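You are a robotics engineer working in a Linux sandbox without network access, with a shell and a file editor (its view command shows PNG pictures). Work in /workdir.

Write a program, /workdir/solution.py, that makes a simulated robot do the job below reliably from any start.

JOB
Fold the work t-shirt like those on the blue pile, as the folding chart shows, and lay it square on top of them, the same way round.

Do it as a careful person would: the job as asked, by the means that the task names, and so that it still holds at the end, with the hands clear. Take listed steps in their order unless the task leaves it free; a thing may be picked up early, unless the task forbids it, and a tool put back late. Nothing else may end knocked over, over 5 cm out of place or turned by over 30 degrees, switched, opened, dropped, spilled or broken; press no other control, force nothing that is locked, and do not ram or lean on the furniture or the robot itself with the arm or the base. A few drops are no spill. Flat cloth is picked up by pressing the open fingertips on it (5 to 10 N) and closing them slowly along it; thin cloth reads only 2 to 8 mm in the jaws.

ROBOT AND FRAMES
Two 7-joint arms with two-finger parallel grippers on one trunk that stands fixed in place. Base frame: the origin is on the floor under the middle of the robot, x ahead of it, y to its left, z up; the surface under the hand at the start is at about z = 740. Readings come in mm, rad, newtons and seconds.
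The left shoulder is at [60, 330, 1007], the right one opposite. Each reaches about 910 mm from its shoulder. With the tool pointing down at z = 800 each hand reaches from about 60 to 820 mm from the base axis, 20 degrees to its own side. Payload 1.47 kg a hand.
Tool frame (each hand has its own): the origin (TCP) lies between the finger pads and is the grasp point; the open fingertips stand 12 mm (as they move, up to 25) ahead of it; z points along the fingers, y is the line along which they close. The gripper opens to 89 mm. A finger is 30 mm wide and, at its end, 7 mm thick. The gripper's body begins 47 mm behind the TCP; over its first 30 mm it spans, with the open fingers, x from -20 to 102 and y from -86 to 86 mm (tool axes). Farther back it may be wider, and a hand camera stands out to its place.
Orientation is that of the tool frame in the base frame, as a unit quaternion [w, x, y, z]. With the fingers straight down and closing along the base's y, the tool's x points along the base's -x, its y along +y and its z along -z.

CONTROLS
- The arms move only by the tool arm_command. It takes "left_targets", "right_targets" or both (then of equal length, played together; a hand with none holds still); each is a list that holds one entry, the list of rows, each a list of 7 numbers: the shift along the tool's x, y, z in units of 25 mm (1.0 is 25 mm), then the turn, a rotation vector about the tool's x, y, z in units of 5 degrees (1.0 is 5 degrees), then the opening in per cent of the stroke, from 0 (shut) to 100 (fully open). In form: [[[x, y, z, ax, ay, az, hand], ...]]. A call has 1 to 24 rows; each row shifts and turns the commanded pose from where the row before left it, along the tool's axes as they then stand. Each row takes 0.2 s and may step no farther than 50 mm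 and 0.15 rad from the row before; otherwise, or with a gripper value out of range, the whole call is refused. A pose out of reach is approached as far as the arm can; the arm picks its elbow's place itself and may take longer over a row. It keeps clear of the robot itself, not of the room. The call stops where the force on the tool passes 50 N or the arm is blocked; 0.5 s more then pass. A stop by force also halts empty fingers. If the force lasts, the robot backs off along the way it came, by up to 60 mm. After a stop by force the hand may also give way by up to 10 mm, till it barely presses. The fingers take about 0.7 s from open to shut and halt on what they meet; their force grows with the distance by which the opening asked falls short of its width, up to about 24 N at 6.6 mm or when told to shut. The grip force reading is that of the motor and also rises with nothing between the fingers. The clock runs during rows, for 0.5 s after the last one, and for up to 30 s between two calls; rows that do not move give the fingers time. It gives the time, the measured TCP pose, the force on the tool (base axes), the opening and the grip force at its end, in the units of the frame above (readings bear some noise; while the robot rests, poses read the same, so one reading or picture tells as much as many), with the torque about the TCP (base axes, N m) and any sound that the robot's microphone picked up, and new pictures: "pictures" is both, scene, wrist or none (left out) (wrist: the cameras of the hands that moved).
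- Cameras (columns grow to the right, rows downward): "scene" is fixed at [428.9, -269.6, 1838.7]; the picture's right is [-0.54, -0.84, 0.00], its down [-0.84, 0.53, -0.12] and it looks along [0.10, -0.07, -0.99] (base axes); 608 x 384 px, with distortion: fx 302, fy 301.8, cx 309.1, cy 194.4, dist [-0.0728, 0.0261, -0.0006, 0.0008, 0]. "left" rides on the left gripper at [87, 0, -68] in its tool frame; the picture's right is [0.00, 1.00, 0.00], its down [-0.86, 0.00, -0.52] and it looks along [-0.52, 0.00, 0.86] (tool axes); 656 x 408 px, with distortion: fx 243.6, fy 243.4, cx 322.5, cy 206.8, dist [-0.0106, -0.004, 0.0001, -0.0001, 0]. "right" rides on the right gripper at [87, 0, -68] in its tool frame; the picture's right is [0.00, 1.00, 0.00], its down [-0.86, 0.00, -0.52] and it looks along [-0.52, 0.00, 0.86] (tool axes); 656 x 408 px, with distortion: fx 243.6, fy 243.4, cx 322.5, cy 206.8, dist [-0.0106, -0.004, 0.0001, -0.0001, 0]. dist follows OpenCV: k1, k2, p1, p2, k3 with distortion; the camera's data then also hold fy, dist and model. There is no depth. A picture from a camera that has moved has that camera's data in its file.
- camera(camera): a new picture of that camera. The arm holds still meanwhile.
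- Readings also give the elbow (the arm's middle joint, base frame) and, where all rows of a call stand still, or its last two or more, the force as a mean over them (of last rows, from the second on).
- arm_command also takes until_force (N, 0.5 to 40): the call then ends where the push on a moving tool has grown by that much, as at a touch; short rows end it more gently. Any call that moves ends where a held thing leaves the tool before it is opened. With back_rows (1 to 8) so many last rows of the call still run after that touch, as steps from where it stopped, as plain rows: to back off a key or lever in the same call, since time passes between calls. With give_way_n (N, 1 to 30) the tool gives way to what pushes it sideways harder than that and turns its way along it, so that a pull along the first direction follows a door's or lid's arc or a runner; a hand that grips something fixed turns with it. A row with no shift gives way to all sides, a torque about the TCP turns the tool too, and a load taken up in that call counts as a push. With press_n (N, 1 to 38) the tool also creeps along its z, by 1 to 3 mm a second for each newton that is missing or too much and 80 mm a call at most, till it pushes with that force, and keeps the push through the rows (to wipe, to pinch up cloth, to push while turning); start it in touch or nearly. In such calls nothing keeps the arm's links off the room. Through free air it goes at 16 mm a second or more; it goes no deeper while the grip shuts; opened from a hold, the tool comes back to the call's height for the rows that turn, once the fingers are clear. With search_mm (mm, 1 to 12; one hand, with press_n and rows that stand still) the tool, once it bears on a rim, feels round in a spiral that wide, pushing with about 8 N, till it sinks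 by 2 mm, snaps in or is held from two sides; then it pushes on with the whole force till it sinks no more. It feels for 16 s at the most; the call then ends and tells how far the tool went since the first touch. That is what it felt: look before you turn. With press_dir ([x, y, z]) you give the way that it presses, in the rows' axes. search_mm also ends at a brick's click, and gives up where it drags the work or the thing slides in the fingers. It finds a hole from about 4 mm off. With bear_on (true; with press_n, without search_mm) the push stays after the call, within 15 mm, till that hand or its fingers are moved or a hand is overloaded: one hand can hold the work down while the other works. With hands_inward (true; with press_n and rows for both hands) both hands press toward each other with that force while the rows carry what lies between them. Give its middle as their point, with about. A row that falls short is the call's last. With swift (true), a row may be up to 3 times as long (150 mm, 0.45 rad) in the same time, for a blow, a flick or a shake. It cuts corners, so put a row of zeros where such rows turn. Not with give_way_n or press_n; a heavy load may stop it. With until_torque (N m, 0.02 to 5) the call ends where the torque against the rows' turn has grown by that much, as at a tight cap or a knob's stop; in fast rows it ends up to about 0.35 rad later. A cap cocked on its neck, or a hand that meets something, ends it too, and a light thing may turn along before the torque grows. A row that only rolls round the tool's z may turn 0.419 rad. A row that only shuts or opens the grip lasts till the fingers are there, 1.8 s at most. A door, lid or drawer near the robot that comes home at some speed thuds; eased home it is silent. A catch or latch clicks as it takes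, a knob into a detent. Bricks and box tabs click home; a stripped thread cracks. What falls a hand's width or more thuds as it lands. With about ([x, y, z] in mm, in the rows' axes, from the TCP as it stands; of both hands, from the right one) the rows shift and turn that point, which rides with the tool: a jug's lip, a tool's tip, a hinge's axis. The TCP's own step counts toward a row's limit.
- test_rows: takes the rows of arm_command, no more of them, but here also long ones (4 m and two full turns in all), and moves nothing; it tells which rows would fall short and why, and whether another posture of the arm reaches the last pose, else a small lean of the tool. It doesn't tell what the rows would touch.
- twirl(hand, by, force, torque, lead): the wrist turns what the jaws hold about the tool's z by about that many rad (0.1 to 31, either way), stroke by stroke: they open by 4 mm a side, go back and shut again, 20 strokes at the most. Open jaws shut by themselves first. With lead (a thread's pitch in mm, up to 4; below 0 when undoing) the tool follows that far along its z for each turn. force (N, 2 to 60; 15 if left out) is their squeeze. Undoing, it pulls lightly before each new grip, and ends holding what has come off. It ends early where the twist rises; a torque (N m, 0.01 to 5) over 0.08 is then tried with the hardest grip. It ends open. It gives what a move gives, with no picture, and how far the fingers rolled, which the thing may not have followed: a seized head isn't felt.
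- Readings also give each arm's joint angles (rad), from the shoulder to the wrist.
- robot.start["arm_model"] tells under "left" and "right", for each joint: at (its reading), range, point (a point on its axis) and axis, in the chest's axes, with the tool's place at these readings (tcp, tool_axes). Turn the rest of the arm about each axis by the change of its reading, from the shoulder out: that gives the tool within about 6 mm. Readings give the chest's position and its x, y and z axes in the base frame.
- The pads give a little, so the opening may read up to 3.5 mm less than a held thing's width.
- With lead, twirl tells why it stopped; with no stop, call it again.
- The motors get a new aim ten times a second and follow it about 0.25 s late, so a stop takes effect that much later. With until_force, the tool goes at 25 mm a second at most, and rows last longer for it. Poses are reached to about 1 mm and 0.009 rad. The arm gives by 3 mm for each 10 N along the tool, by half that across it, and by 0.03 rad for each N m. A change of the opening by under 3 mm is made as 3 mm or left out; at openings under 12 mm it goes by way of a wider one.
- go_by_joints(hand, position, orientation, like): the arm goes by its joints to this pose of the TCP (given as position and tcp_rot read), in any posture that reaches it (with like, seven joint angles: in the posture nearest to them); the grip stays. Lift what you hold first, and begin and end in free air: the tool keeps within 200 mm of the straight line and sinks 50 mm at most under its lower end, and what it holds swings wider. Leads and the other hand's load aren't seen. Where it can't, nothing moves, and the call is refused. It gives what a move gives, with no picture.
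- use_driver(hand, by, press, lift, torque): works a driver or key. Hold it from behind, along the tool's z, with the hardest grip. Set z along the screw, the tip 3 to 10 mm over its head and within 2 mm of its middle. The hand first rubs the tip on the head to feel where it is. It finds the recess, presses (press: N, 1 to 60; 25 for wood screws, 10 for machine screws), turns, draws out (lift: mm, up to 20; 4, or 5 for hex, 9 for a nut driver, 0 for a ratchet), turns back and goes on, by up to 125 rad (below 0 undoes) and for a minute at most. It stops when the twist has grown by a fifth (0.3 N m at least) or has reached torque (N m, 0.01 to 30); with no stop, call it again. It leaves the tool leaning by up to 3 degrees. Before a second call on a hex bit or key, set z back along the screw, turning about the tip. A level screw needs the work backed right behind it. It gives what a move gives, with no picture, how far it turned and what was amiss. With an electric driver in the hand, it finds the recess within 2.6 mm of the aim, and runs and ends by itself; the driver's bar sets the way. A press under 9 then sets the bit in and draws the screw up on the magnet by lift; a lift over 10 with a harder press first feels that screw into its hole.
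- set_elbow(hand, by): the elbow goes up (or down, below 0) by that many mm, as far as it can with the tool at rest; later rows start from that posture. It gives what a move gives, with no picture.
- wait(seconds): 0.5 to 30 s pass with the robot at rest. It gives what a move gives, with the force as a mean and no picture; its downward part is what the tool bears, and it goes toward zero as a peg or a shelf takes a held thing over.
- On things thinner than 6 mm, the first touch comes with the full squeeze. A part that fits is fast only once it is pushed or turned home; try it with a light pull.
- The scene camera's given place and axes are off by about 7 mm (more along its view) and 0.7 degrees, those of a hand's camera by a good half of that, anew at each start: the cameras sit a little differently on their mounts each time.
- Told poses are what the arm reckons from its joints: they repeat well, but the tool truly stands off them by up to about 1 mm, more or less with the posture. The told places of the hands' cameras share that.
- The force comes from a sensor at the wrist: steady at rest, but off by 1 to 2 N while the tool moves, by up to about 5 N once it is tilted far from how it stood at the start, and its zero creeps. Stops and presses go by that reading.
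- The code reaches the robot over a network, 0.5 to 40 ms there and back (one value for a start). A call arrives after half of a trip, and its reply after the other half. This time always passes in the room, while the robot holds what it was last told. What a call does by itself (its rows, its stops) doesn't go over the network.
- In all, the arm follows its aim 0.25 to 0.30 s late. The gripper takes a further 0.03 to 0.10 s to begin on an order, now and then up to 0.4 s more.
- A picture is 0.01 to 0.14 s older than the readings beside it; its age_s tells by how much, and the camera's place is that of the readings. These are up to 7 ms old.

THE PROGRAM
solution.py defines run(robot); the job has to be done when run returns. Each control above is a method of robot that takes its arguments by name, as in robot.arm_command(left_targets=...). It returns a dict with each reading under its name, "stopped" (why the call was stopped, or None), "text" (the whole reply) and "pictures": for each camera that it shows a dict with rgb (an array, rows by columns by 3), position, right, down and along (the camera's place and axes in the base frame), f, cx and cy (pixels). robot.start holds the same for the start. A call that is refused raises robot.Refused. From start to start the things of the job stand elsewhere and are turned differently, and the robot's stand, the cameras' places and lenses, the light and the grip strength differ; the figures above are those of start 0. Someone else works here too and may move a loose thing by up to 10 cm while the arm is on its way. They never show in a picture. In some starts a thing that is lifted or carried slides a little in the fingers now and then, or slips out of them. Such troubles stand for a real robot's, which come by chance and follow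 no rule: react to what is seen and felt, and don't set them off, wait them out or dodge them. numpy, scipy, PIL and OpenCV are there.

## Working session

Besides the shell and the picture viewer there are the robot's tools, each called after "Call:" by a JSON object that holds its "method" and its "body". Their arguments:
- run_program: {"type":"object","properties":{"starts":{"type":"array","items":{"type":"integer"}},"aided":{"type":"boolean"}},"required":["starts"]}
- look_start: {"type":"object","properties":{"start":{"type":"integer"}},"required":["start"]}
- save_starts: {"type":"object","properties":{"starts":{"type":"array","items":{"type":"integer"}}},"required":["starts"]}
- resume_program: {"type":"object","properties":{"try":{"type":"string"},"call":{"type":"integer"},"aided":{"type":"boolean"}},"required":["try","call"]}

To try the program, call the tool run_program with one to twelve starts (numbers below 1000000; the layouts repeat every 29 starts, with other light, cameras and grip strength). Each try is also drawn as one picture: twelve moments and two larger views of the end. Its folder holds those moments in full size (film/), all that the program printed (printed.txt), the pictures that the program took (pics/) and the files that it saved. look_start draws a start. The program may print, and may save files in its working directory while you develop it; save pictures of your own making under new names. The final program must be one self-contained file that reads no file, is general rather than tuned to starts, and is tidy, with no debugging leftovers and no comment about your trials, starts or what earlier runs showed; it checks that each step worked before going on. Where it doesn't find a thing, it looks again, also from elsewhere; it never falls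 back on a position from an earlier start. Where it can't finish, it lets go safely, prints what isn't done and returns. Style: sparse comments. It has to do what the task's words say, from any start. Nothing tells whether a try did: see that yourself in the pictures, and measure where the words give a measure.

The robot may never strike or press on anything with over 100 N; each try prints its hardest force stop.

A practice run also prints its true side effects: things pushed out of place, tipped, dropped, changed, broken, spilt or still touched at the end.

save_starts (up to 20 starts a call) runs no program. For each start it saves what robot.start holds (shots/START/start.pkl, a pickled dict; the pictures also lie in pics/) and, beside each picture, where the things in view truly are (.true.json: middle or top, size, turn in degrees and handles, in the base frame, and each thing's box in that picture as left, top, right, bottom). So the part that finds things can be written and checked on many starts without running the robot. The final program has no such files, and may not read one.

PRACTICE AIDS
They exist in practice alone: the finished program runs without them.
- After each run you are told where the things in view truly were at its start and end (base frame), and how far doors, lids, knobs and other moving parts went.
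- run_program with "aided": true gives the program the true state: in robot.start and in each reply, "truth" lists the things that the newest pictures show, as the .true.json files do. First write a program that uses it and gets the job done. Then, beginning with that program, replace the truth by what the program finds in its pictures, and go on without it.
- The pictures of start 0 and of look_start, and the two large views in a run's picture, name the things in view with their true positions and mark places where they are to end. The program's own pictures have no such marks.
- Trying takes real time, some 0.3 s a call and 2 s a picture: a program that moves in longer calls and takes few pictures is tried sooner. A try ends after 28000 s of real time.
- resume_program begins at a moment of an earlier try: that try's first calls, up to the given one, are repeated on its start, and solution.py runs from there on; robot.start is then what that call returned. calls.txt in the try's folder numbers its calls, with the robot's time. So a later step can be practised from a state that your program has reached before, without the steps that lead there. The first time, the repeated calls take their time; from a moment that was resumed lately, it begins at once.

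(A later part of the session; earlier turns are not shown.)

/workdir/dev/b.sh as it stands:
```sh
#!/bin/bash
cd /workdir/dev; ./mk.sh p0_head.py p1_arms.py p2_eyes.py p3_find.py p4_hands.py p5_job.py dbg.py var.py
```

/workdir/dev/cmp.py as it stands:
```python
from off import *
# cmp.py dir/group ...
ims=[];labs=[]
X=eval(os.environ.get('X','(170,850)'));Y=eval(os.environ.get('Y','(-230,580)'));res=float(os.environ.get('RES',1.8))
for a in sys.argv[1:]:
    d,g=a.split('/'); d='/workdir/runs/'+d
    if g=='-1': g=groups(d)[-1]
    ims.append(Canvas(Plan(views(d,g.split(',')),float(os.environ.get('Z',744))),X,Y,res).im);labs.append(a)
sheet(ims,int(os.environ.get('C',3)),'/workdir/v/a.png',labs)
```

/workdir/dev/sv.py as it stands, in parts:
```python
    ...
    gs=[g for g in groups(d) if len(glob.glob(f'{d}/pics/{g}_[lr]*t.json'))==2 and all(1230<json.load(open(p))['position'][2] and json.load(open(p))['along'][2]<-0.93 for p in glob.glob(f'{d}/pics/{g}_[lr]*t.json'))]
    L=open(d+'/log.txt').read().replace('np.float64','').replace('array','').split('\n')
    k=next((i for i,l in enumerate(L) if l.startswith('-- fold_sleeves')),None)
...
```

Call:
{"method": "resume_program", "body": {"try": "049_start1177", "call": 89, "aided": true}}

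```text
start 1177: the program ran to its end; ended at 346 s after 24 calls; force stops 0; side effects: none; picture: runs/054_start1177/film.png
truly, at the start (base frame, mm): work t-shirt middle [486.0, 18.0, 751.0], its own corners (two of the hem, then the upper outer ends) [[631.0, 68.0, 766.0], [367.0, 101.0, 790.0], [666.0, -239.0, 741.0], [300.0, 284.0, 741.0]], the middle of its top edge [638.0, 142.0, 742.0], 47% lying open; folded work t-shirt middle [479.0, -540.0, 789.0], turned -103.0 degrees; folded work t-shirt middle [494.0, -546.0, 769.0], turned -102.0 degrees
truly, at the end (base frame, mm): work t-shirt middle [438.0, -535.0, 812.0], its own corners (two of the hem, then the upper outer ends) [[573.0, -486.0, 804.0], [527.0, -623.0, 805.0], [534.0, -560.0, 807.0], [536.0, -550.0, 811.0]], the middle of its top edge [624.0, -601.0, 800.0], 30% lying open; folded work t-shirt middle [459.0, -532.0, 789.0], turned -104.0 degrees; folded work t-shirt middle [473.0, -537.0, 769.0], turned -103.0 degrees
```

```bash
cd /workdir/dev; sed 's/np.float64//g' ../runs/054_start1177/log.txt | grep -v "^   T\|swivel\|^   P" | cut -c1-220
```

```text
down     t=263 real=112 l w=7.2 miss=2.1 | r w=7.9 miss=1.4 [[595, -180, 804], [549, -318, 805], [556, -254, 808], [559, -244, 813]] [649, -293, 801] 856.0
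off      t=265 real=134 l w=50.4 miss=0.8 | r w=50.0 miss=1.2 [[595, -180, 804], [549, -318, 805], [557, -254, 807], [559, -244, 812]] [646, -295, 800] 837.0
-- check_stack t=269
pile (array([ 488., -236.]), (-16.1)) 0.69
   out [11. 15.]
   true [([481, -228, 789], -104.0), ([496, -232, 769], -103.0)] extent [-140.  142.]
on pile  t=272 real=144 l w=86.4 miss=0.8 | r w=88.9 miss=0.8 [[595, -180, 804], [549, -318, 805], [557, -254, 807], [559, -244, 812]] [646, -295, 800] 837.0
-- slide_pile t=272
pile (array([ 488., -237.]), (-16.3)) 0.69
   out [11. 15.]
   true [([481, -228, 789], -104.0), ([496, -232, 769], -103.0)] extent [-140.  142.]
end      t=273 real=147 l w=86.4 miss=0.6 | r w=88.9 miss=0.9 [[595, -180, 804], [549, -318, 805], [557, -254, 807], [559, -244, 812]] [646, -295, 800] 837.0
pile (array([ 425., -535.]), (-16.3)) 0.69
   out [10. 23.]
   true [([419, -524, 789], -104.0), ([434, -529, 769], -103.0)] extent [-139.  143.]
end      t=299 real=306 l w=86.4 miss=1.0 | r w=88.9 miss=0.5 [[532, -477, 804], [487, -615, 805], [494, -552, 807], [496, -541, 812]] [583, -592, 800] 837.0
-- slide_pile t=299
pile (array([ 425., -534.]), (-16.2)) 0.68
   out [ 4. 20.]
   true [([419, -524, 789], -104.0), ([434, -529, 769], -103.0)] extent [-139.  142.]
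end      t=300 real=308 l w=86.4 miss=0.9 | r w=88.9 miss=0.8 [[532, -477, 804], [487, -615, 805], [494, -552, 807], [496, -541, 812]] [583, -592, 800] 837.0
pile (array([ 465., -437.]), (-14.9)) 0.69
   out [15. 31.]
   true [([458, -427, 789], -102.0), ([473, -433, 769], -101.0)] extent [-139.  143.]
end      t=328 real=392 l w=86.4 miss=1.0 | r w=88.9 miss=0.3 [[570, -377, 804], [529, -516, 805], [534, -452, 807], [536, -442, 812]] [624, -490, 800] 837.0
pile (array([ 466., -543.]), (-16.3)) 0.69
   out [ 9. 36.]
   true [([459, -532, 789], -104.0), ([473, -537, 769], -103.0)] extent [-139.  142.]
end      t=346 real=451 l w=86.4 miss=1.0 | r w=88.9 miss=1.3 [[573, -486, 804], [527, -623, 805], [534, -560, 807], [536, -550, 811]] [624, -601, 800] 837.0
```

```bash
cd /workdir/dev; ./b.sh
```

```text
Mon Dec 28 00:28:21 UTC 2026
```

Call:
{"method": "run_program", "body": {"starts": [1189,1190,1191,1192,1193,1194,1195,1196,1197,1198,1199,1206], "aided": true}}

```text
start 1189: the program ran to its end; ended at 315 s after 103 calls; force stops 0; side effects: none; picture: runs/055_start1189/film.png
truly, at the start (base frame, mm): work t-shirt middle [579.0, -48.0, 751.0], its own corners (two of the hem, then the upper outer ends) [[728.0, -13.0, 766.0], [469.0, 47.0, 790.0], [733.0, -321.0, 741.0], [420.0, 236.0, 741.0]], the middle of its top edge [742.0, 61.0, 742.0], 47% lying open
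truly, at the end (base frame, mm): work t-shirt middle [506.0, -620.0, 811.0], its own corners (two of the hem, then the upper outer ends) [[648.0, -530.0, 807.0], [652.0, -673.0, 804.0], [594.0, -594.0, 807.0], [586.0, -629.0, 818.0]], the middle of its top edge [687.0, -612.0, 800.0], 29% lying open; folded work t-shirt middle [521.0, -614.0, 789.0], turned -88.0 degrees; folded work t-shirt middle [536.0, -608.0, 769.0], turned -87.0 degrees
The shirt lies folded on the pile.

start 1190: the program ran to its end; ended at 316 s after 103 calls; force stops 0; side effects: none; picture: runs/055_start1190/film.png
truly, at the start (base frame, mm): work t-shirt middle [406.0, -12.0, 751.0], its own corners (two of the hem, then the upper outer ends) [[555.0, 20.0, 766.0], [297.0, 84.0, 790.0], [556.0, -288.0, 741.0], [252.0, 273.0, 741.0]], the middle of its top edge [571.0, 94.0, 742.0], 47% lying open
truly, at the end (base frame, mm): work t-shirt middle [400.0, -586.0, 813.0], its own corners (two of the hem, then the upper outer ends) [[528.0, -547.0, 812.0], [520.0, -636.0, 805.0], [498.0, -592.0, 817.0], [454.0, -591.0, 827.0]], the middle of its top edge [591.0, -587.0, 800.0], 29% lying open; folded work t-shirt middle [420.0, -581.0, 789.0], turned -91.0 degrees; folded work t-shirt middle [436.0, -580.0, 769.0], turned -90.0 degrees
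The shirt lies folded on the pile.

start 1191: the program ran to its end; ended at 317 s after 100 calls; force stops 0; side effects: none; picture: runs/055_start1191/film.png
truly, at the start (base frame, mm): work t-shirt middle [445.0, -21.0, 751.0], its own corners (two of the hem, then the upper outer ends) [[590.0, 29.0, 766.0], [326.0, 62.0, 790.0], [625.0, -278.0, 741.0], [259.0, 246.0, 741.0]], the middle of its top edge [597.0, 103.0, 742.0], 47% lying open; folded work t-shirt middle [449.0, -570.0, 789.0], turned -79.0 degrees; folded work t-shirt middle [463.0, -566.0, 769.0], turned -78.0 degrees
truly, at the end (base frame, mm): work t-shirt middle [440.0, -572.0, 813.0], its own corners (two of the hem, then the upper outer ends) [[528.0, -481.0, 820.0], [585.0, -622.0, 805.0], [539.0, -552.0, 809.0], [522.0, -535.0, 825.0]], the middle of its top edge [629.0, -541.0, 800.0], 30% lying open; folded work t-shirt middle [460.0, -564.0, 789.0], turned -79.0 degrees; folded work t-shirt middle [474.0, -559.0, 769.0], turned -78.0 degrees
The shirt lies folded on the pile.

start 1192: the program ran to its end; ended at 298 s after 99 calls; force stops 0; side effects: none; picture: runs/055_start1192/film.png
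truly, at the start (base frame, mm): work t-shirt middle [570.0, -8.0, 751.0], its own corners (two of the hem, then the upper outer ends) [[717.0, 35.0, 766.0], [455.0, 81.0, 790.0], [738.0, -273.0, 741.0], [397.0, 267.0, 741.0]], the middle of its top edge [728.0, 109.0, 742.0], 47% lying open
truly, at the end (base frame, mm): work t-shirt middle [536.0, -534.0, 813.0], its own corners (two of the hem, then the upper outer ends) [[658.0, -435.0, 803.0], [657.0, -590.0, 800.0], [612.0, -514.0, 804.0], [622.0, -549.0, 812.0]], the middle of its top edge [724.0, -517.0, 803.0], 30% lying open; folded work t-shirt middle [555.0, -531.0, 789.0], turned -85.0 degrees; folded work t-shirt middle [570.0, -522.0, 769.0], turned -84.0 degrees
The shirt lies folded on the pile.

start 1193: the program ran to its end; ended at 207 s after 82 calls; force stops 0; side effects: none; picture: runs/055_start1193/film.png
truly, at the start (base frame, mm): work t-shirt middle [469.0, 15.0, 751.0], its own corners (two of the hem, then the upper outer ends) [[619.0, 46.0, 766.0], [362.0, 113.0, 790.0], [615.0, -263.0, 741.0], [319.0, 303.0, 741.0]], the middle of its top edge [636.0, 118.0, 742.0], 47% lying open; folded work t-shirt middle [426.0, -569.0, 789.0], turned -92.0 degrees
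truly, at the end (base frame, mm): work t-shirt middle [494.0, 186.0, 751.0], its own corners (two of the hem, then the upper outer ends) [[507.0, -98.0, 773.0], [503.0, -155.0, 760.0], [547.0, 377.0, 767.0], [538.0, 378.0, 749.0]], the middle of its top edge [490.0, 469.0, 742.0], 40% lying open
Trying again: the sides are not folded straight.
Trying again: the sides are not folded straight.
Stopped: the sides are not folded straight. Not done: fold the hem up; bring the pile within reach; turn the shirt over onto the pile; have it lie square and face up.

start 1194: the program ran to its end; ended at 309 s after 100 calls; force stops 0; side effects: none; picture: runs/055_start1194/film.png
truly, at the start (base frame, mm): work t-shirt middle [570.0, 93.0, 751.0], its own corners (two of the hem, then the upper outer ends) [[722.0, 76.0, 766.0], [497.0, 218.0, 790.0], [624.0, -217.0, 741.0], [515.0, 413.0, 741.0]], the middle of its top edge [760.0, 140.0, 742.0], 47% lying open
truly, at the end (base frame, mm): work t-shirt middle [502.0, -479.0, 812.0], its own corners (two of the hem, then the upper outer ends) [[624.0, -361.0, 806.0], [646.0, -542.0, 807.0], [595.0, -462.0, 805.0], [586.0, -479.0, 808.0]], the middle of its top edge [692.0, -462.0, 801.0], 30% lying open; folded work t-shirt middle [516.0, -473.0, 789.0], turned -86.0 degrees; folded work t-shirt middle [532.0, -466.0, 769.0], turned -85.0 degrees
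The shirt lies folded on the pile.

start 1195: the program ran to its end; ended at 307 s after 98 calls; force stops 0; side effects: none; picture: runs/055_start1195/film.png
truly, at the start (base frame, mm): work t-shirt middle [445.0, 88.0, 751.0], its own corners (two of the hem, then the upper outer ends) [[598.0, 97.0, 766.0], [353.0, 200.0, 790.0], [550.0, -208.0, 741.0], [338.0, 394.0, 741.0]], the middle of its top edge [625.0, 167.0, 742.0], 47% lying open; folded work t-shirt middle [446.0, -517.0, 789.0], turned -97.0 degrees
truly, at the end (base frame, mm): work t-shirt middle [427.0, -512.0, 814.0], its own corners (two of the hem, then the upper outer ends) [[579.0, -445.0, 806.0], [568.0, -587.0, 804.0], [502.0, -491.0, 811.0], [505.0, -531.0, 821.0]], the middle of its top edge [609.0, -531.0, 800.0], 28% lying open; folded work t-shirt middle [446.0, -511.0, 789.0], turned -97.0 degrees; folded work t-shirt middle [462.0, -519.0, 769.0], turned -96.0 degrees
The shirt lies folded on the pile.

start 1196: the program ran to its end; ended at 311 s after 99 calls; force stops 0; side effects: none; picture: runs/055_start1196/film.png
truly, at the start (base frame, mm): work t-shirt middle [440.0, 14.0, 751.0], its own corners (two of the hem, then the upper outer ends) [[594.0, 18.0, 766.0], [352.0, 128.0, 790.0], [537.0, -285.0, 741.0], [342.0, 323.0, 741.0]], the middle of its top edge [623.0, 87.0, 742.0], 47% lying open
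truly, at the end (base frame, mm): work t-shirt middle [444.0, -568.0, 812.0], its own corners (two of the hem, then the upper outer ends) [[580.0, -494.0, 803.0], [565.0, -616.0, 813.0], [524.0, -547.0, 811.0], [516.0, -565.0, 826.0]], the middle of its top edge [633.0, -549.0, 800.0], 30% lying open; folded work t-shirt middle [460.0, -557.0, 789.0], turned -86.0 degrees; folded work t-shirt middle [476.0, -550.0, 769.0], turned -85.0 degrees
The shirt lies folded on the pile.

start 1197: the program ran to its end; ended at 309 s after 97 calls; force stops 0; side effects: none; picture: runs/055_start1197/film.png
truly, at the start (base frame, mm): work t-shirt middle [485.0, -43.0, 751.0], its own corners (two of the hem, then the upper outer ends) [[629.0, 8.0, 766.0], [365.0, 38.0, 790.0], [669.0, -298.0, 741.0], [295.0, 221.0, 741.0]], the middle of its top edge [635.0, 83.0, 742.0], 47% lying open; folded work t-shirt middle [520.0, -564.0, 789.0], turned -95.0 degrees; folded work t-shirt middle [537.0, -570.0, 769.0], turned -94.0 degrees; folded work t-shirt middle [530.0, -567.0, 749.0], turned -96.0 degrees
truly, at the end (base frame, mm): work t-shirt middle [484.0, -554.0, 812.0], its own corners (two of the hem, then the upper outer ends) [[614.0, -536.0, 808.0], [627.0, -639.0, 804.0], [573.0, -563.0, 821.0], [568.0, -547.0, 832.0]], the middle of its top edge [666.0, -569.0, 800.0], 28% lying open; folded work t-shirt middle [506.0, -559.0, 789.0], turned -96.0 degrees; folded work t-shirt middle [522.0, -566.0, 769.0], turned -95.0 degrees
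The shirt lies folded on the pile.

start 1198: the program ran to its end; ended at 309 s after 103 calls; force stops 0; side effects: none; picture: runs/055_start1198/film.png
truly, at the start (base frame, mm): work t-shirt middle [391.0, -26.0, 751.0], its own corners (two of the hem, then the upper outer ends) [[541.0, 5.0, 766.0], [283.0, 71.0, 790.0], [537.0, -304.0, 741.0], [240.0, 262.0, 741.0]], the middle of its top edge [557.0, 78.0, 742.0], 47% lying open; folded work t-shirt middle [460.0, -512.0, 789.0], turned -96.0 degrees; folded work t-shirt middle [477.0, -520.0, 769.0], turned -95.0 degrees
truly, at the end (base frame, mm): work t-shirt middle [435.0, -518.0, 812.0], its own corners (two of the hem, then the upper outer ends) [[563.0, -439.0, 809.0], [556.0, -616.0, 806.0], [538.0, -543.0, 812.0], [531.0, -522.0, 819.0]], the middle of its top edge [616.0, -542.0, 800.0], 31% lying open; folded work t-shirt middle [449.0, -507.0, 789.0], turned -97.0 degrees; folded work t-shirt middle [465.0, -516.0, 769.0], turned -96.0 degrees
The shirt lies folded on the pile.

start 1199: the program ran to its end; ended at 339 s after 106 calls; force stops 0; side effects: none; picture: runs/055_start1199/film.png
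truly, at the start (base frame, mm): work t-shirt middle [418.0, 57.0, 751.0], its own corners (two of the hem, then the upper outer ends) [[569.0, 84.0, 766.0], [313.0, 158.0, 790.0], [557.0, -224.0, 741.0], [275.0, 349.0, 741.0]], the middle of its top edge [587.0, 157.0, 742.0], 47% lying open; folded work t-shirt middle [414.0, -558.0, 789.0], turned -92.0 degrees; folded work t-shirt middle [431.0, -559.0, 769.0], turned -90.0 degrees; folded work t-shirt middle [425.0, -556.0, 749.0], turned -93.0 degrees
truly, at the end (base frame, mm): work t-shirt middle [398.0, -547.0, 812.0], its own corners (two of the hem, then the upper outer ends) [[525.0, -462.0, 803.0], [519.0, -621.0, 804.0], [484.0, -560.0, 805.0], [479.0, -537.0, 811.0]], the middle of its top edge [582.0, -541.0, 800.0], 30% lying open; folded work t-shirt middle [416.0, -554.0, 789.0], turned -92.0 degrees; folded work t-shirt middle [434.0, -552.0, 769.0], turned -91.0 degrees
The shirt lies folded on the pile.

start 1206: the program ran to its end; ended at 305 s after 97 calls; force stops 0; side effects: none; picture: runs/055_start1206/film.png
truly, at the start (base frame, mm): work t-shirt middle [486.0, 18.0, 751.0], its own corners (two of the hem, then the upper outer ends) [[631.0, 68.0, 766.0], [367.0, 101.0, 790.0], [666.0, -239.0, 741.0], [300.0, 284.0, 741.0]], the middle of its top edge [638.0, 142.0, 742.0], 47% lying open
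truly, at the end (base frame, mm): work t-shirt middle [444.0, -525.0, 814.0], its own corners (two of the hem, then the upper outer ends) [[582.0, -478.0, 804.0], [564.0, -628.0, 804.0], [544.0, -561.0, 818.0], [514.0, -445.0, 835.0]], the middle of its top edge [629.0, -573.0, 800.0], 29% lying open; folded work t-shirt middle [465.0, -534.0, 789.0], turned -105.0 degrees; folded work t-shirt middle [480.0, -538.0, 769.0], turned -103.0 degrees
The shirt lies folded on the pile.
```

```bash
cd /workdir/dev; sed 's/np.float64//g' ../runs/055_start1193/log.txt | grep -v "swivel" | cut -c1-220 | head -70; ls ../runs/055_start1193/pics | grep left.png | tr '\n' ' '; python3 fin.py 055 "on pile"; cp ../v/a.png ../v/b.png
```

```text
variant    {}
-- spread t=0
pile (array([ 427., -569.]), (-1.8)) 0.93
pinch [([422.0, 268.0], 0), ([620.0, -140.0], 0)]
grip     t=26 real=96 l w=3.2 miss=7.0 | r w=3.2 miss=7.3 [[618, 42, 766], [362, 113, 790], [617, -262, 743], [319, 303, 741]] [626, 110, 746] 796.0
refit [496. 512.] 90.0 0.89
-- open_shoulders t=50
lack -128 76
lack 128 80
  ! t=73.4 stopped in row 3 (left hand): the force on the tool changed by as much as was asked; the commanded pose now lies on the row's line, as far along as the tool got
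lack -128 38
lack 128 70
refit [562. 494.] 81.7 0.65
-- fold_side -1 t=114
corner -1 636 -242
pinch [([747.0, 341.0], -10), ([680.0, -131.0], 0)]
grip     t=125 real=761 l w=3.6 miss=7.0 | r w=4.8 miss=9.1 [[687, -123, 746], [269, -139, 742], [239, 353, 743], [740, 346, 741]] [484, 416, 765] 773.0
refit [502. 492.] 91.8 0.79
-- fold_side 1 t=137
corner 1 645 230
pinch [([301.0, 361.0], 0), ([322.0, -124.0], 0)]
grip     t=146 real=894 l w=3.2 miss=0.7 | r w=4.0 miss=5.7 [[507, -107, 780], [302, -143, 745], [240, 349, 741], [649, 359, 759]] [493, 467, 748] 780.0
-- fold_sleeves t=154
pinch [([678.0, 407.0], 0)]
grip     t=164 real=1006 l w=4.0 miss=9.6 | r w=88.8 miss=0.8 [[512, -100, 777], [503, -155, 760], [349, 369, 759], [652, 360, 758]] [493, 467, 747] 781.0
pinch [([369.0, 351.0], 0)]
grip     t=175 real=1112 l w=3.6 miss=4.2 | r w=88.8 miss=0.9 [[507, -98, 773], [503, -155, 760], [353, 372, 750], [533, 375, 754]] [490, 469, 742] 783.0
-- fold_hem t=184
LET GO Traceback (most recent call last):
  File "solution.py", line 658, in achieve
    if step(*args):
       ~~~~^^^^^^^
  File "solution.py", line 876, in fold_hem
    F = self.centre(depth, 620)
  File "solution.py", line 1060, in g
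    r = f(self, *a, **k)
  File "solution.py", line 705, in centre
    raise Trouble("the sides are not folded straight")
<run_path>.Trouble: the sides are not folded straight

LET GO Traceback (most recent call last):
  File "solution.py", line 658, in achieve
    if step(*args):
       ~~~~^^^^^^^
  File "solution.py", line 876, in fold_hem
    F = self.centre(depth, 620)
  File "solution.py", line 1060, in g
    r = f(self, *a, **k)
  File "solution.py", line 705, in centre
    raise Trouble("the sides are not folded straight")
<run_path>.Trouble: the sides are not folded straight

LET GO e "solution.py", line 1060, in g
    r = f(self, *a, **k)
  File "solution.py", line 658, in achieve
    if step(*args):
       ~~~~^^^^^^^
  File "solution.py", line 876, in fold_hem
    F = self.centre(depth, 620)
  File "solution.py", line 1060, in g
    r = f(self, *a, **k)
  File "solution.py", line 705, in centre
    raise Trouble("the sides are not folded straight")
<run_path>.Trouble: the sides are not folded straight

000_left.png 005_left.png 006_left.png 009_left.png 021_left.png 034_left.png 047_left.png 062_left.png 072_left.png 073_left.png 082_left.png 089_left.png 095_left.png 100_left.png 055_start1189 {} corners [[-137, 354, 25], [-150, 30, 2], [141, 29, 12], [136, 350, 26]] neck [-3. 14.] top 36.0
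055_start1190 {} corners [[-132, 353, 23], [-146, 23, 2], [135, 22, -4], [125, 359, 19]] neck [-3.  5.] top 42.0
055_start1191 {} corners [[-138, 356, 11], [-152, 24, 0], [113, 13, 8], [139, 363, 20]] neck [-6.  7.] top 41.0
055_start1192 {} corners [[-128, 361, 20], [-146, 29, 5], [151, 32, 9], [134, 360, 10]] neck [ 0. 10.] top 46.0
055_start1194 {} corners [[-122, 356, 25], [-143, 25, -4], [145, 20, 7], [135, 348, 26]] neck [-1.  3.] top 43.0
055_start1195 {} corners [[-133, 30, 13], [134, 31, 9], [118, 365, 11], [-135, 343, 19]] neck [-1. 16.] top 43.0
055_start1196 {} corners [[-128, 363, 14], [-140, 21, 2], [136, 21, 2], [129, 357, 11]] neck [2. 6.] top 36.0
055_start1197 {} corners [[-127, 26, 0], [127, 18, 15], [130, 358, 12], [-123, 353, 27]] neck [10. 16.] top 40.0
055_start1198 {} corners [[-157, 32, 15], [141, 24, 1], [129, 359, 16], [-137, 357, 17]] neck [-10.  11.] top 33.0
055_start1199 {} corners [[-133, 353, 16], [-119, 24, 18], [160, 34, -19], [128, 362, 15]] neck [20. 12.] top 44.0
055_start1206 {} corners [[-143, 23, -3], [125, 21, 14], [137, 355, 20], [-131, 351, 16]] neck [8. 6.] top 45.0
```

View /workdir/runs/055_start1193/film.png

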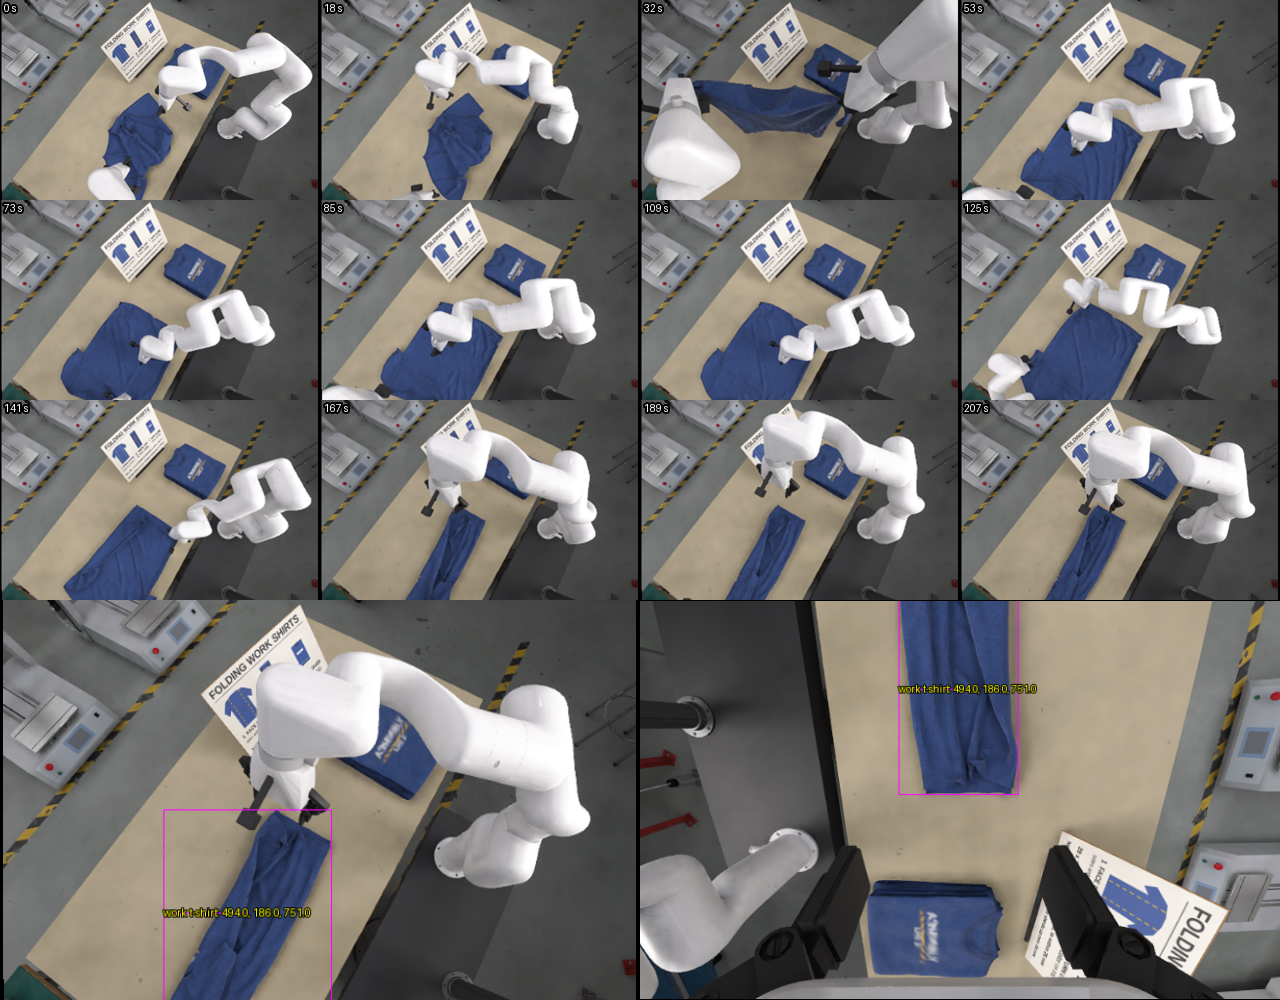

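View /workdir/v/b.png

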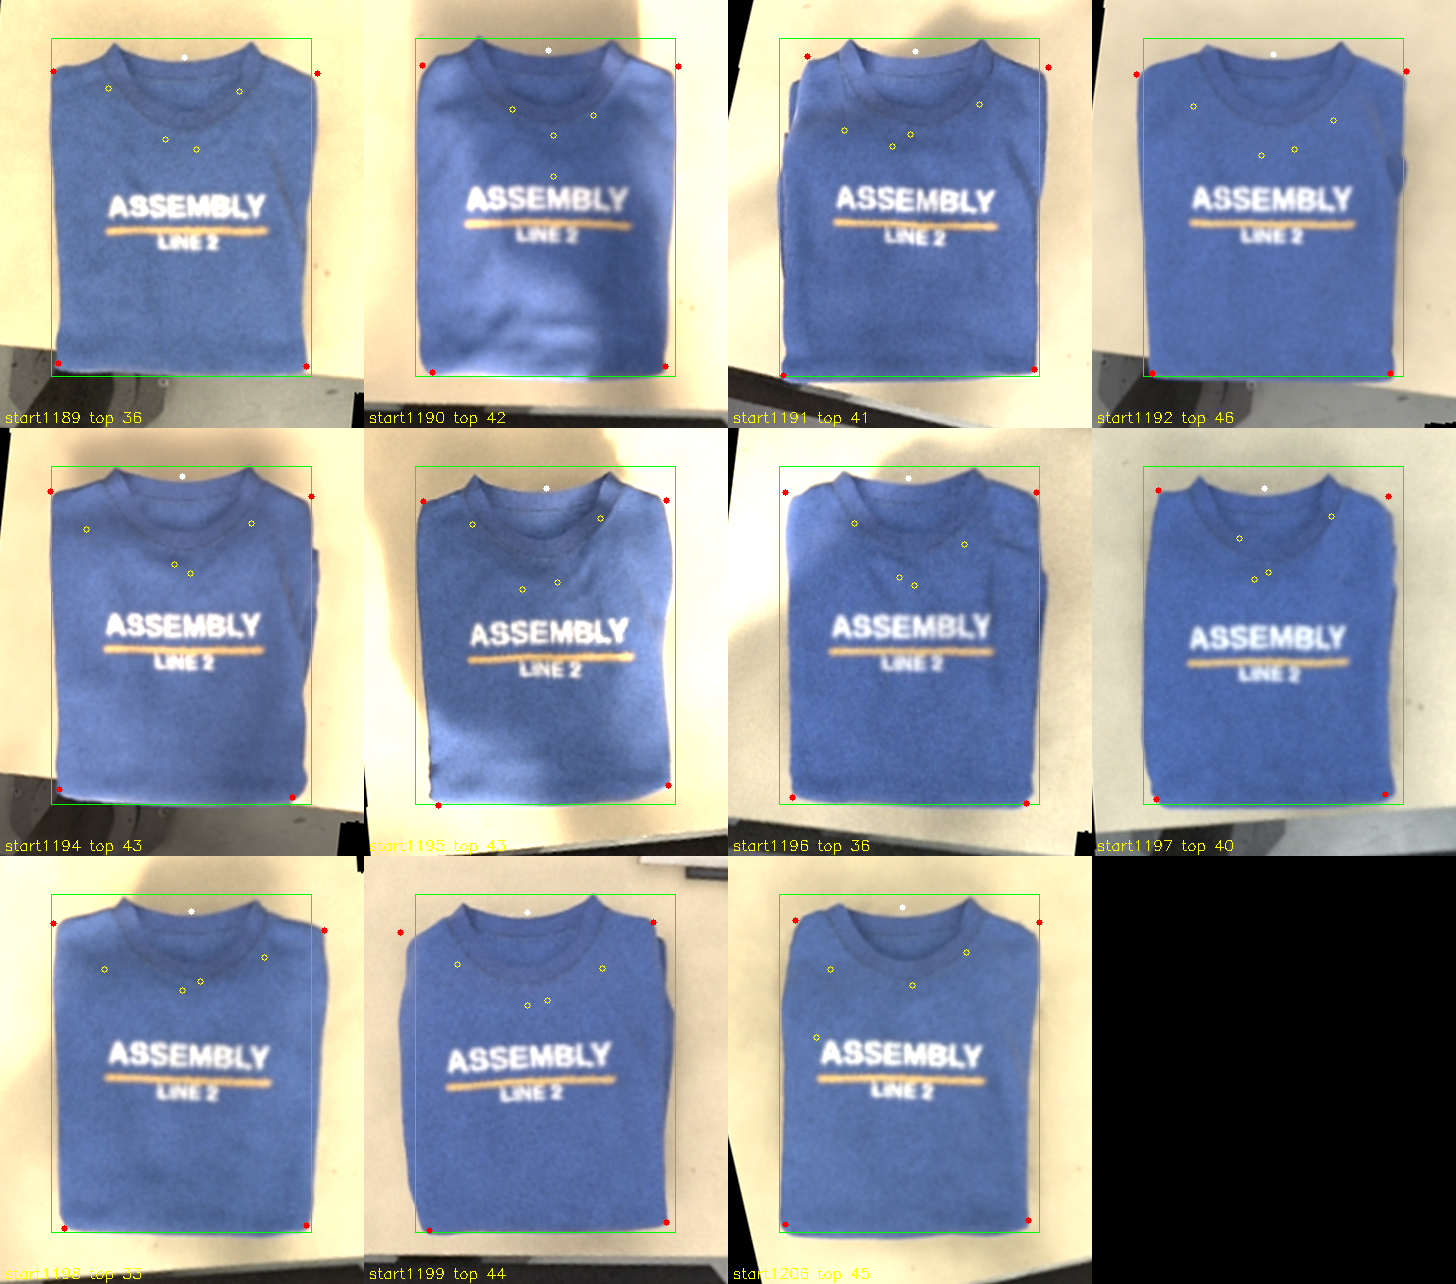

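```bash
cd /workdir/dev; python3 cmp.py 055_start1193/021 055_start1193/034 055_start1193/047 055_start1193/062 055_start1193/072 055_start1193/073; for d in ../runs/055_*; do echo $(basename $d) $(grep -E "^(off|on pile)" $d/log.txt | awk '{print $NF}' | tr '\n' ' ') $(grep "^lack" $d/log.txt | cut -d' ' -f2- | tr '\n' ';') $(grep -c "as much as" $d/log.txt); done; for r in 039 040 044 048; do echo $r $(for d in ../runs/${r}_*; do grep -E "^on pile" $d/log.txt | awk '{print $NF-799}'; done); done
```

```text
055_start1189 785.0 835.0 835.0 -128 65;128 73;-128 25;128 58; 2
055_start1190 792.0 841.0 841.0 -128 74;128 76;-128 40; 1
055_start1191 782.0 840.0 840.0 -128 70;128 74;-128 30; 0
055_start1192 785.0 845.0 845.0 -128 71;128 70; 0
055_start1193 -128 76;128 80;-128 38;128 70; 1
055_start1194 785.0 842.0 842.0 -128 73;128 71;-128 44; 0
055_start1195 792.0 842.0 842.0 -128 78;128 74;-128 46; 0
055_start1196 786.0 835.0 835.0 -128 72;128 73;-128 26; 0
055_start1197 788.0 839.0 839.0 -128 70;128 67;-128 28; 0
055_start1198 784.0 832.0 832.0 -128 76;128 78;-128 26; 0
055_start1199 785.0 843.0 843.0 -128 79;128 73;-128 37;128 63;128 21; 1
055_start1206 787.0 844.0 844.0 -128 79;128 74;-128 53; 0
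039 39 37 37 42 38 37 37 40 36 46 37 37
040 39 34 38 35 32 39 37 36 38
044 42 39 39 43 38 42 31 45 39 36 38 36
048 39 38 37 38 37 41 35 37 35 41 36 39
```

View /workdir/v/a.png

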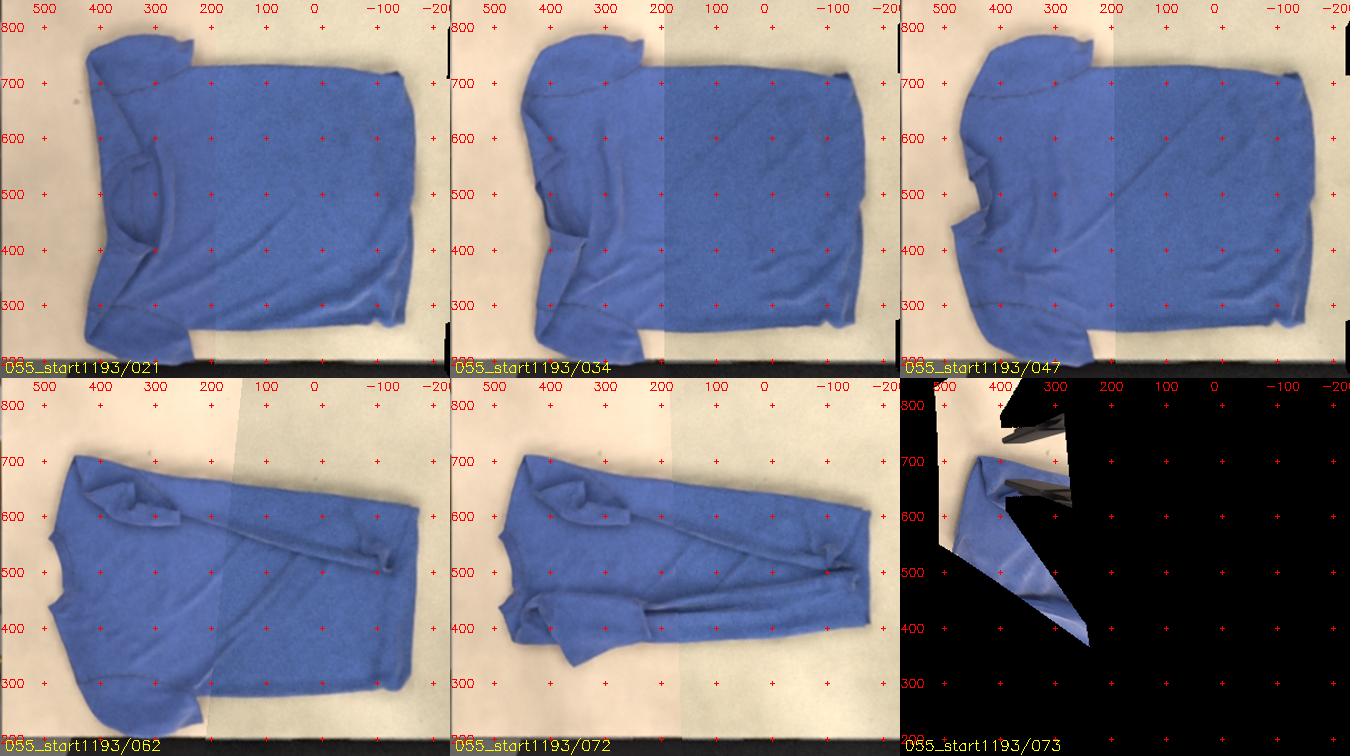

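```bash
cd /workdir/dev; cat hm.py; for d in ../runs/0{44,48,55}_*; do echo $(basename $d) $(sed -n '1,/-- fold_side 1/p' $d/log.txt | grep "^refit" | cut -c6- | tr '\n' '|') $(sed -n '/-- fold_side -1/,$p' $d/log.txt | grep -m1 "^grip" | sed 's/.*\]\] //'); done
```

```text
from off import *
import re
# hm.py RUN: height map of the packet on the pile from the stereo pair
ims=[];labs=[]
for d in dirs(sys.argv[1]):
    L=open(d+'/log.txt').read().replace('np.float64','').replace('array','').split('\n')
    S=[np.array(json.loads(l[5:])) for l in L if l.startswith('   S')][:2]
    if len(S)<2: continue
    gs=[[os.path.basename(p)[:3] for p in sorted(glob.glob(d+'/pics/*_right.json')) if length(np.array(json.load(open(p))['position'])-pos)<0.2][-1] for pos in S]
    V=[views(d,[g])[-1] for g in gs]
    k=next(i for i,l in enumerate(L) if l.startswith('-- turn_over'))
    v=[float(x) for x in re.findall(r'-?\d+\.?\d*',[l for l in L[:k] if l.startswith('pile')][-1])]
    P=Frame(np.array(v[:2])+178*unit(v[2]),v[2])
    t=[json.loads(l[5:]) for l in L if l.startswith('   T')][0]
    res=1.25
    a,b=np.meshgrid(np.arange(200,-200,-res),np.arange(-50,420,res))
    xy=P.origin+a[...,None]*P.left-b[...,None]*P.up
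    zs=np.arange(790,856,1.0); sc=[]
    gr=[np.log(v.rgb.sum(2)+20).astype(np.float32) for v in V]
    gr=[cv2.GaussianBlur(g,(0,0),0.8)-cv2.GaussianBlur(g,(0,0),5) for g in gr]
    for z in zs:
        w=[cv2.remap(g,v.project(xy,z).astype(np.float32),None,cv2.INTER_LINEAR) for g,v in zip(gr,V)]
        w=[x/np.sqrt(cv2.GaussianBlur(x*x,(0,0),3)+1e-5) for x in w]
        sc.append(cv2.GaussianBlur(w[0]*w[1],(0,0),7))
    sc=np.array(sc); H=zs[sc.argmax(0)]-799; q=sc.max(0)
    H=cv2.medianBlur(H.astype(np.float32),5)
    inside=(abs(a)<122)&(b>35)&(b<340)
    good=inside&(q>0.25)
    pc=np.percentile(H[good],[5,25,50,90,98,99.8])
    print(os.path.basename(d),'good %.2f'%(good.sum()/inside.sum()),'q %.2f'%np.median(q[inside]),pc,'true top',t['shirt']['top_z']-799,'bump',pc[-1]-pc[2])
    im=cv2.applyColorMap(np.clip((H-10)*255/35,0,255).astype(np.uint8),cv2.COLORMAP_TURBO); im[q<0.25]=0
    px=lambda a,b:(int((200-a)/res),int((b+50)/res))
    cv2.rectangle(im,px(143,-8),px(-143,364),(255,255,255),1)
    ims.append(im);labs.append(os.path.basename(d)[4:]+' top %d'%(t['shirt']['top_z']-799))
sheet(ims,4,'/workdir/v/a.png',labs)
044_start1153 [491. 504.] 90.1 0.86| [458. 500.] 87.4 0.64| [572. 504.] 84.8 0.81| [477, 480, 749] 780.0
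044_start1154 [487. 499.] 90.8 0.88| [471. 499.] 92.3 0.8| [576. 513.] 83.5 0.95| [468, 462, 749] 771.0
044_start1155 [478. 505.] 92.3 0.93| [471. 522.] 91.1 0.7| [556. 522.] 86.3 0.78| [467, 491, 735] 777.0
044_start1156 [491. 505.] 89.8 0.93| [460. 530.] 93.8 0.62| [565. 556.] 85.9 0.76| [485, 515, 742] 772.0
044_start1157 [493. 510.] 90.4 0.95| [486. 500.] 91.1 0.79| [567. 516.] 85.2 0.92| [475, 474, 742] 786.0
044_start1158 [508. 527.] 88.9 0.92| [506. 516.] 89.0 0.74| [569. 525.] 85.7 0.81| [489, 481, 742] 787.0
044_start1159 [491. 507.] 90.5 0.98| [471. 500.] 92.8 0.8| [569. 517.] 84.8 0.93| [473, 468, 748] 778.0
044_start1160 [509. 530.] 89.2 0.99| [495. 530.] 90.8 0.89| [556. 537.] 91.1 0.9| [501, 495, 742] 778.0
044_start1161 [485. 509.] 90.1 0.88| [436. 519.] 96.1 0.7| [566. 559.] 85.5 0.74| [467, 508, 742] 776.0
044_start1162 [491. 509.] 89.2 0.96| [486. 499.] 89.7 0.8| [560. 512.] 85.8 0.96| [467, 462, 742] 772.0
044_start1163 [506. 534.] 88.5 0.91| [487. 528.] 90.8 0.89| [565. 537.] 90.8 0.98| [484, 503, 742] 778.0
044_start1164 [490. 511.] 90.7 0.98| [480. 498.] 92.0 0.82| [565. 509.] 85.4 0.94| [473, 472, 742] 793.0
048_start1165 [512. 527.] 90.3 0.99| [513. 520.] 90.0 0.7| [546. 524.] 92.3 0.93| [509, 485, 742] 774.0
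048_start1166 [495. 510.] 90.1 0.98| [482. 503.] 91.5 0.88| [566. 519.] 85.0 0.96| [481, 479, 745] 779.0
048_start1167 [488. 506.] 90.0 0.95| [484. 495.] 90.4 0.68| [570. 507.] 85.7 0.83| [472, 451, 742] 783.0
048_start1168 [512. 527.] 89.9 0.98| [491. 524.] 92.1 0.79| [565. 536.] 86.7 0.96| [495, 499, 742] 772.0
048_start1169 [493. 515.] 89.7 0.93| [477. 501.] 91.6 0.76| [573. 515.] 84.4 0.89| [469, 471, 751] 772.0
048_start1170 [491. 503.] 91.4 0.98| [495. 494.] 91.1 0.69| [553. 504.] 87.7 0.82| [469, 456, 744] 804.0
048_start1171 [498. 515.] 90.8 0.94| [477. 522.] 92.6 0.87| [541. 535.] 88.5 0.87| [483, 504, 742] 777.0
048_start1172 [480. 502.] 90.4 0.97| [483. 504.] 89.9 0.9| [569. 518.] 84.7 0.96| [484, 478, 742] 772.0
048_start1173 [499. 508.] 89.9 0.96| [483. 495.] 92.1 0.73| [559. 509.] 86.3 0.95| [471, 461, 742] 789.0
048_start1174 [507. 529.] 90.2 0.97| [513. 514.] 89.8 0.75| [545. 522.] 92.8 0.95| [495, 468, 743] 772.0
048_start1175 [485. 506.] 91.8 0.97| [482. 495.] 92.1 0.78| [563. 515.] 86.0 0.93| [470, 465, 742] 793.0
048_start1176 [490. 502.] 90.0 0.93| [473. 501.] 92.0 0.79| [577. 520.] 84.5 0.92| [482, 478, 742] 774.0
055_start1189 [510. 534.] 87.8 0.93| [493. 526.] 89.9 0.73| [564. 535.] 90.8 0.97| [490, 506, 742] 775.0
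055_start1190 [493. 510.] 89.9 0.96| [474. 519.] 92.4 0.8| [543. 534.] 88.7 0.83| [486, 500, 742] 773.0
055_start1191 [493. 507.] 89.5 0.93| [486. 502.] 90.0 0.81| [562. 515.] 86.3 0.91| [472, 467, 742] 776.0
055_start1192 [503. 539.] 89.2 0.97| [497. 526.] 89.6 0.79| [557. 530.] 91.1 0.94| [497, 477, 742] 768.0
055_start1193 [496. 512.] 90.0 0.89| [562. 494.] 81.7 0.65| [502. 492.] 91.8 0.79| [484, 416, 765] 773.0
055_start1194 [495. 526.] 90.9 0.97| [489. 515.] 91.8 0.82| [566. 532.] 90.6 0.95| [484, 480, 747] 774.0
055_start1195 [490. 512.] 90.8 0.98| [481. 496.] 91.8 0.75| [566. 511.] 85.2 0.94| [470, 454, 742] 783.0
055_start1196 [489. 503.] 91.2 0.95| [488. 500.] 91.5 0.79| [571. 515.] 85.2 0.98| [478, 462, 760] 775.0
055_start1197 [501. 526.] 89.9 0.95| [489. 520.] 91.3 0.76| [575. 540.] 84.9 0.92| [492, 492, 752] 773.0
055_start1198 [491. 504.] 90.2 0.96| [494. 492.] 89.8 0.8| [554. 504.] 87.0 0.91| [469, 465, 742] 773.0
055_start1199 [484. 507.] 90.9 0.97| [482. 494.] 91.3 0.82| [564. 515.] 85.4 0.95| [468, 464, 742] 775.0
055_start1206 [482. 508.] 90.4 0.98| [483. 498.] 90.3 0.62| [575. 515.] 84.1 0.93| [474, 469, 745] 802.0
```

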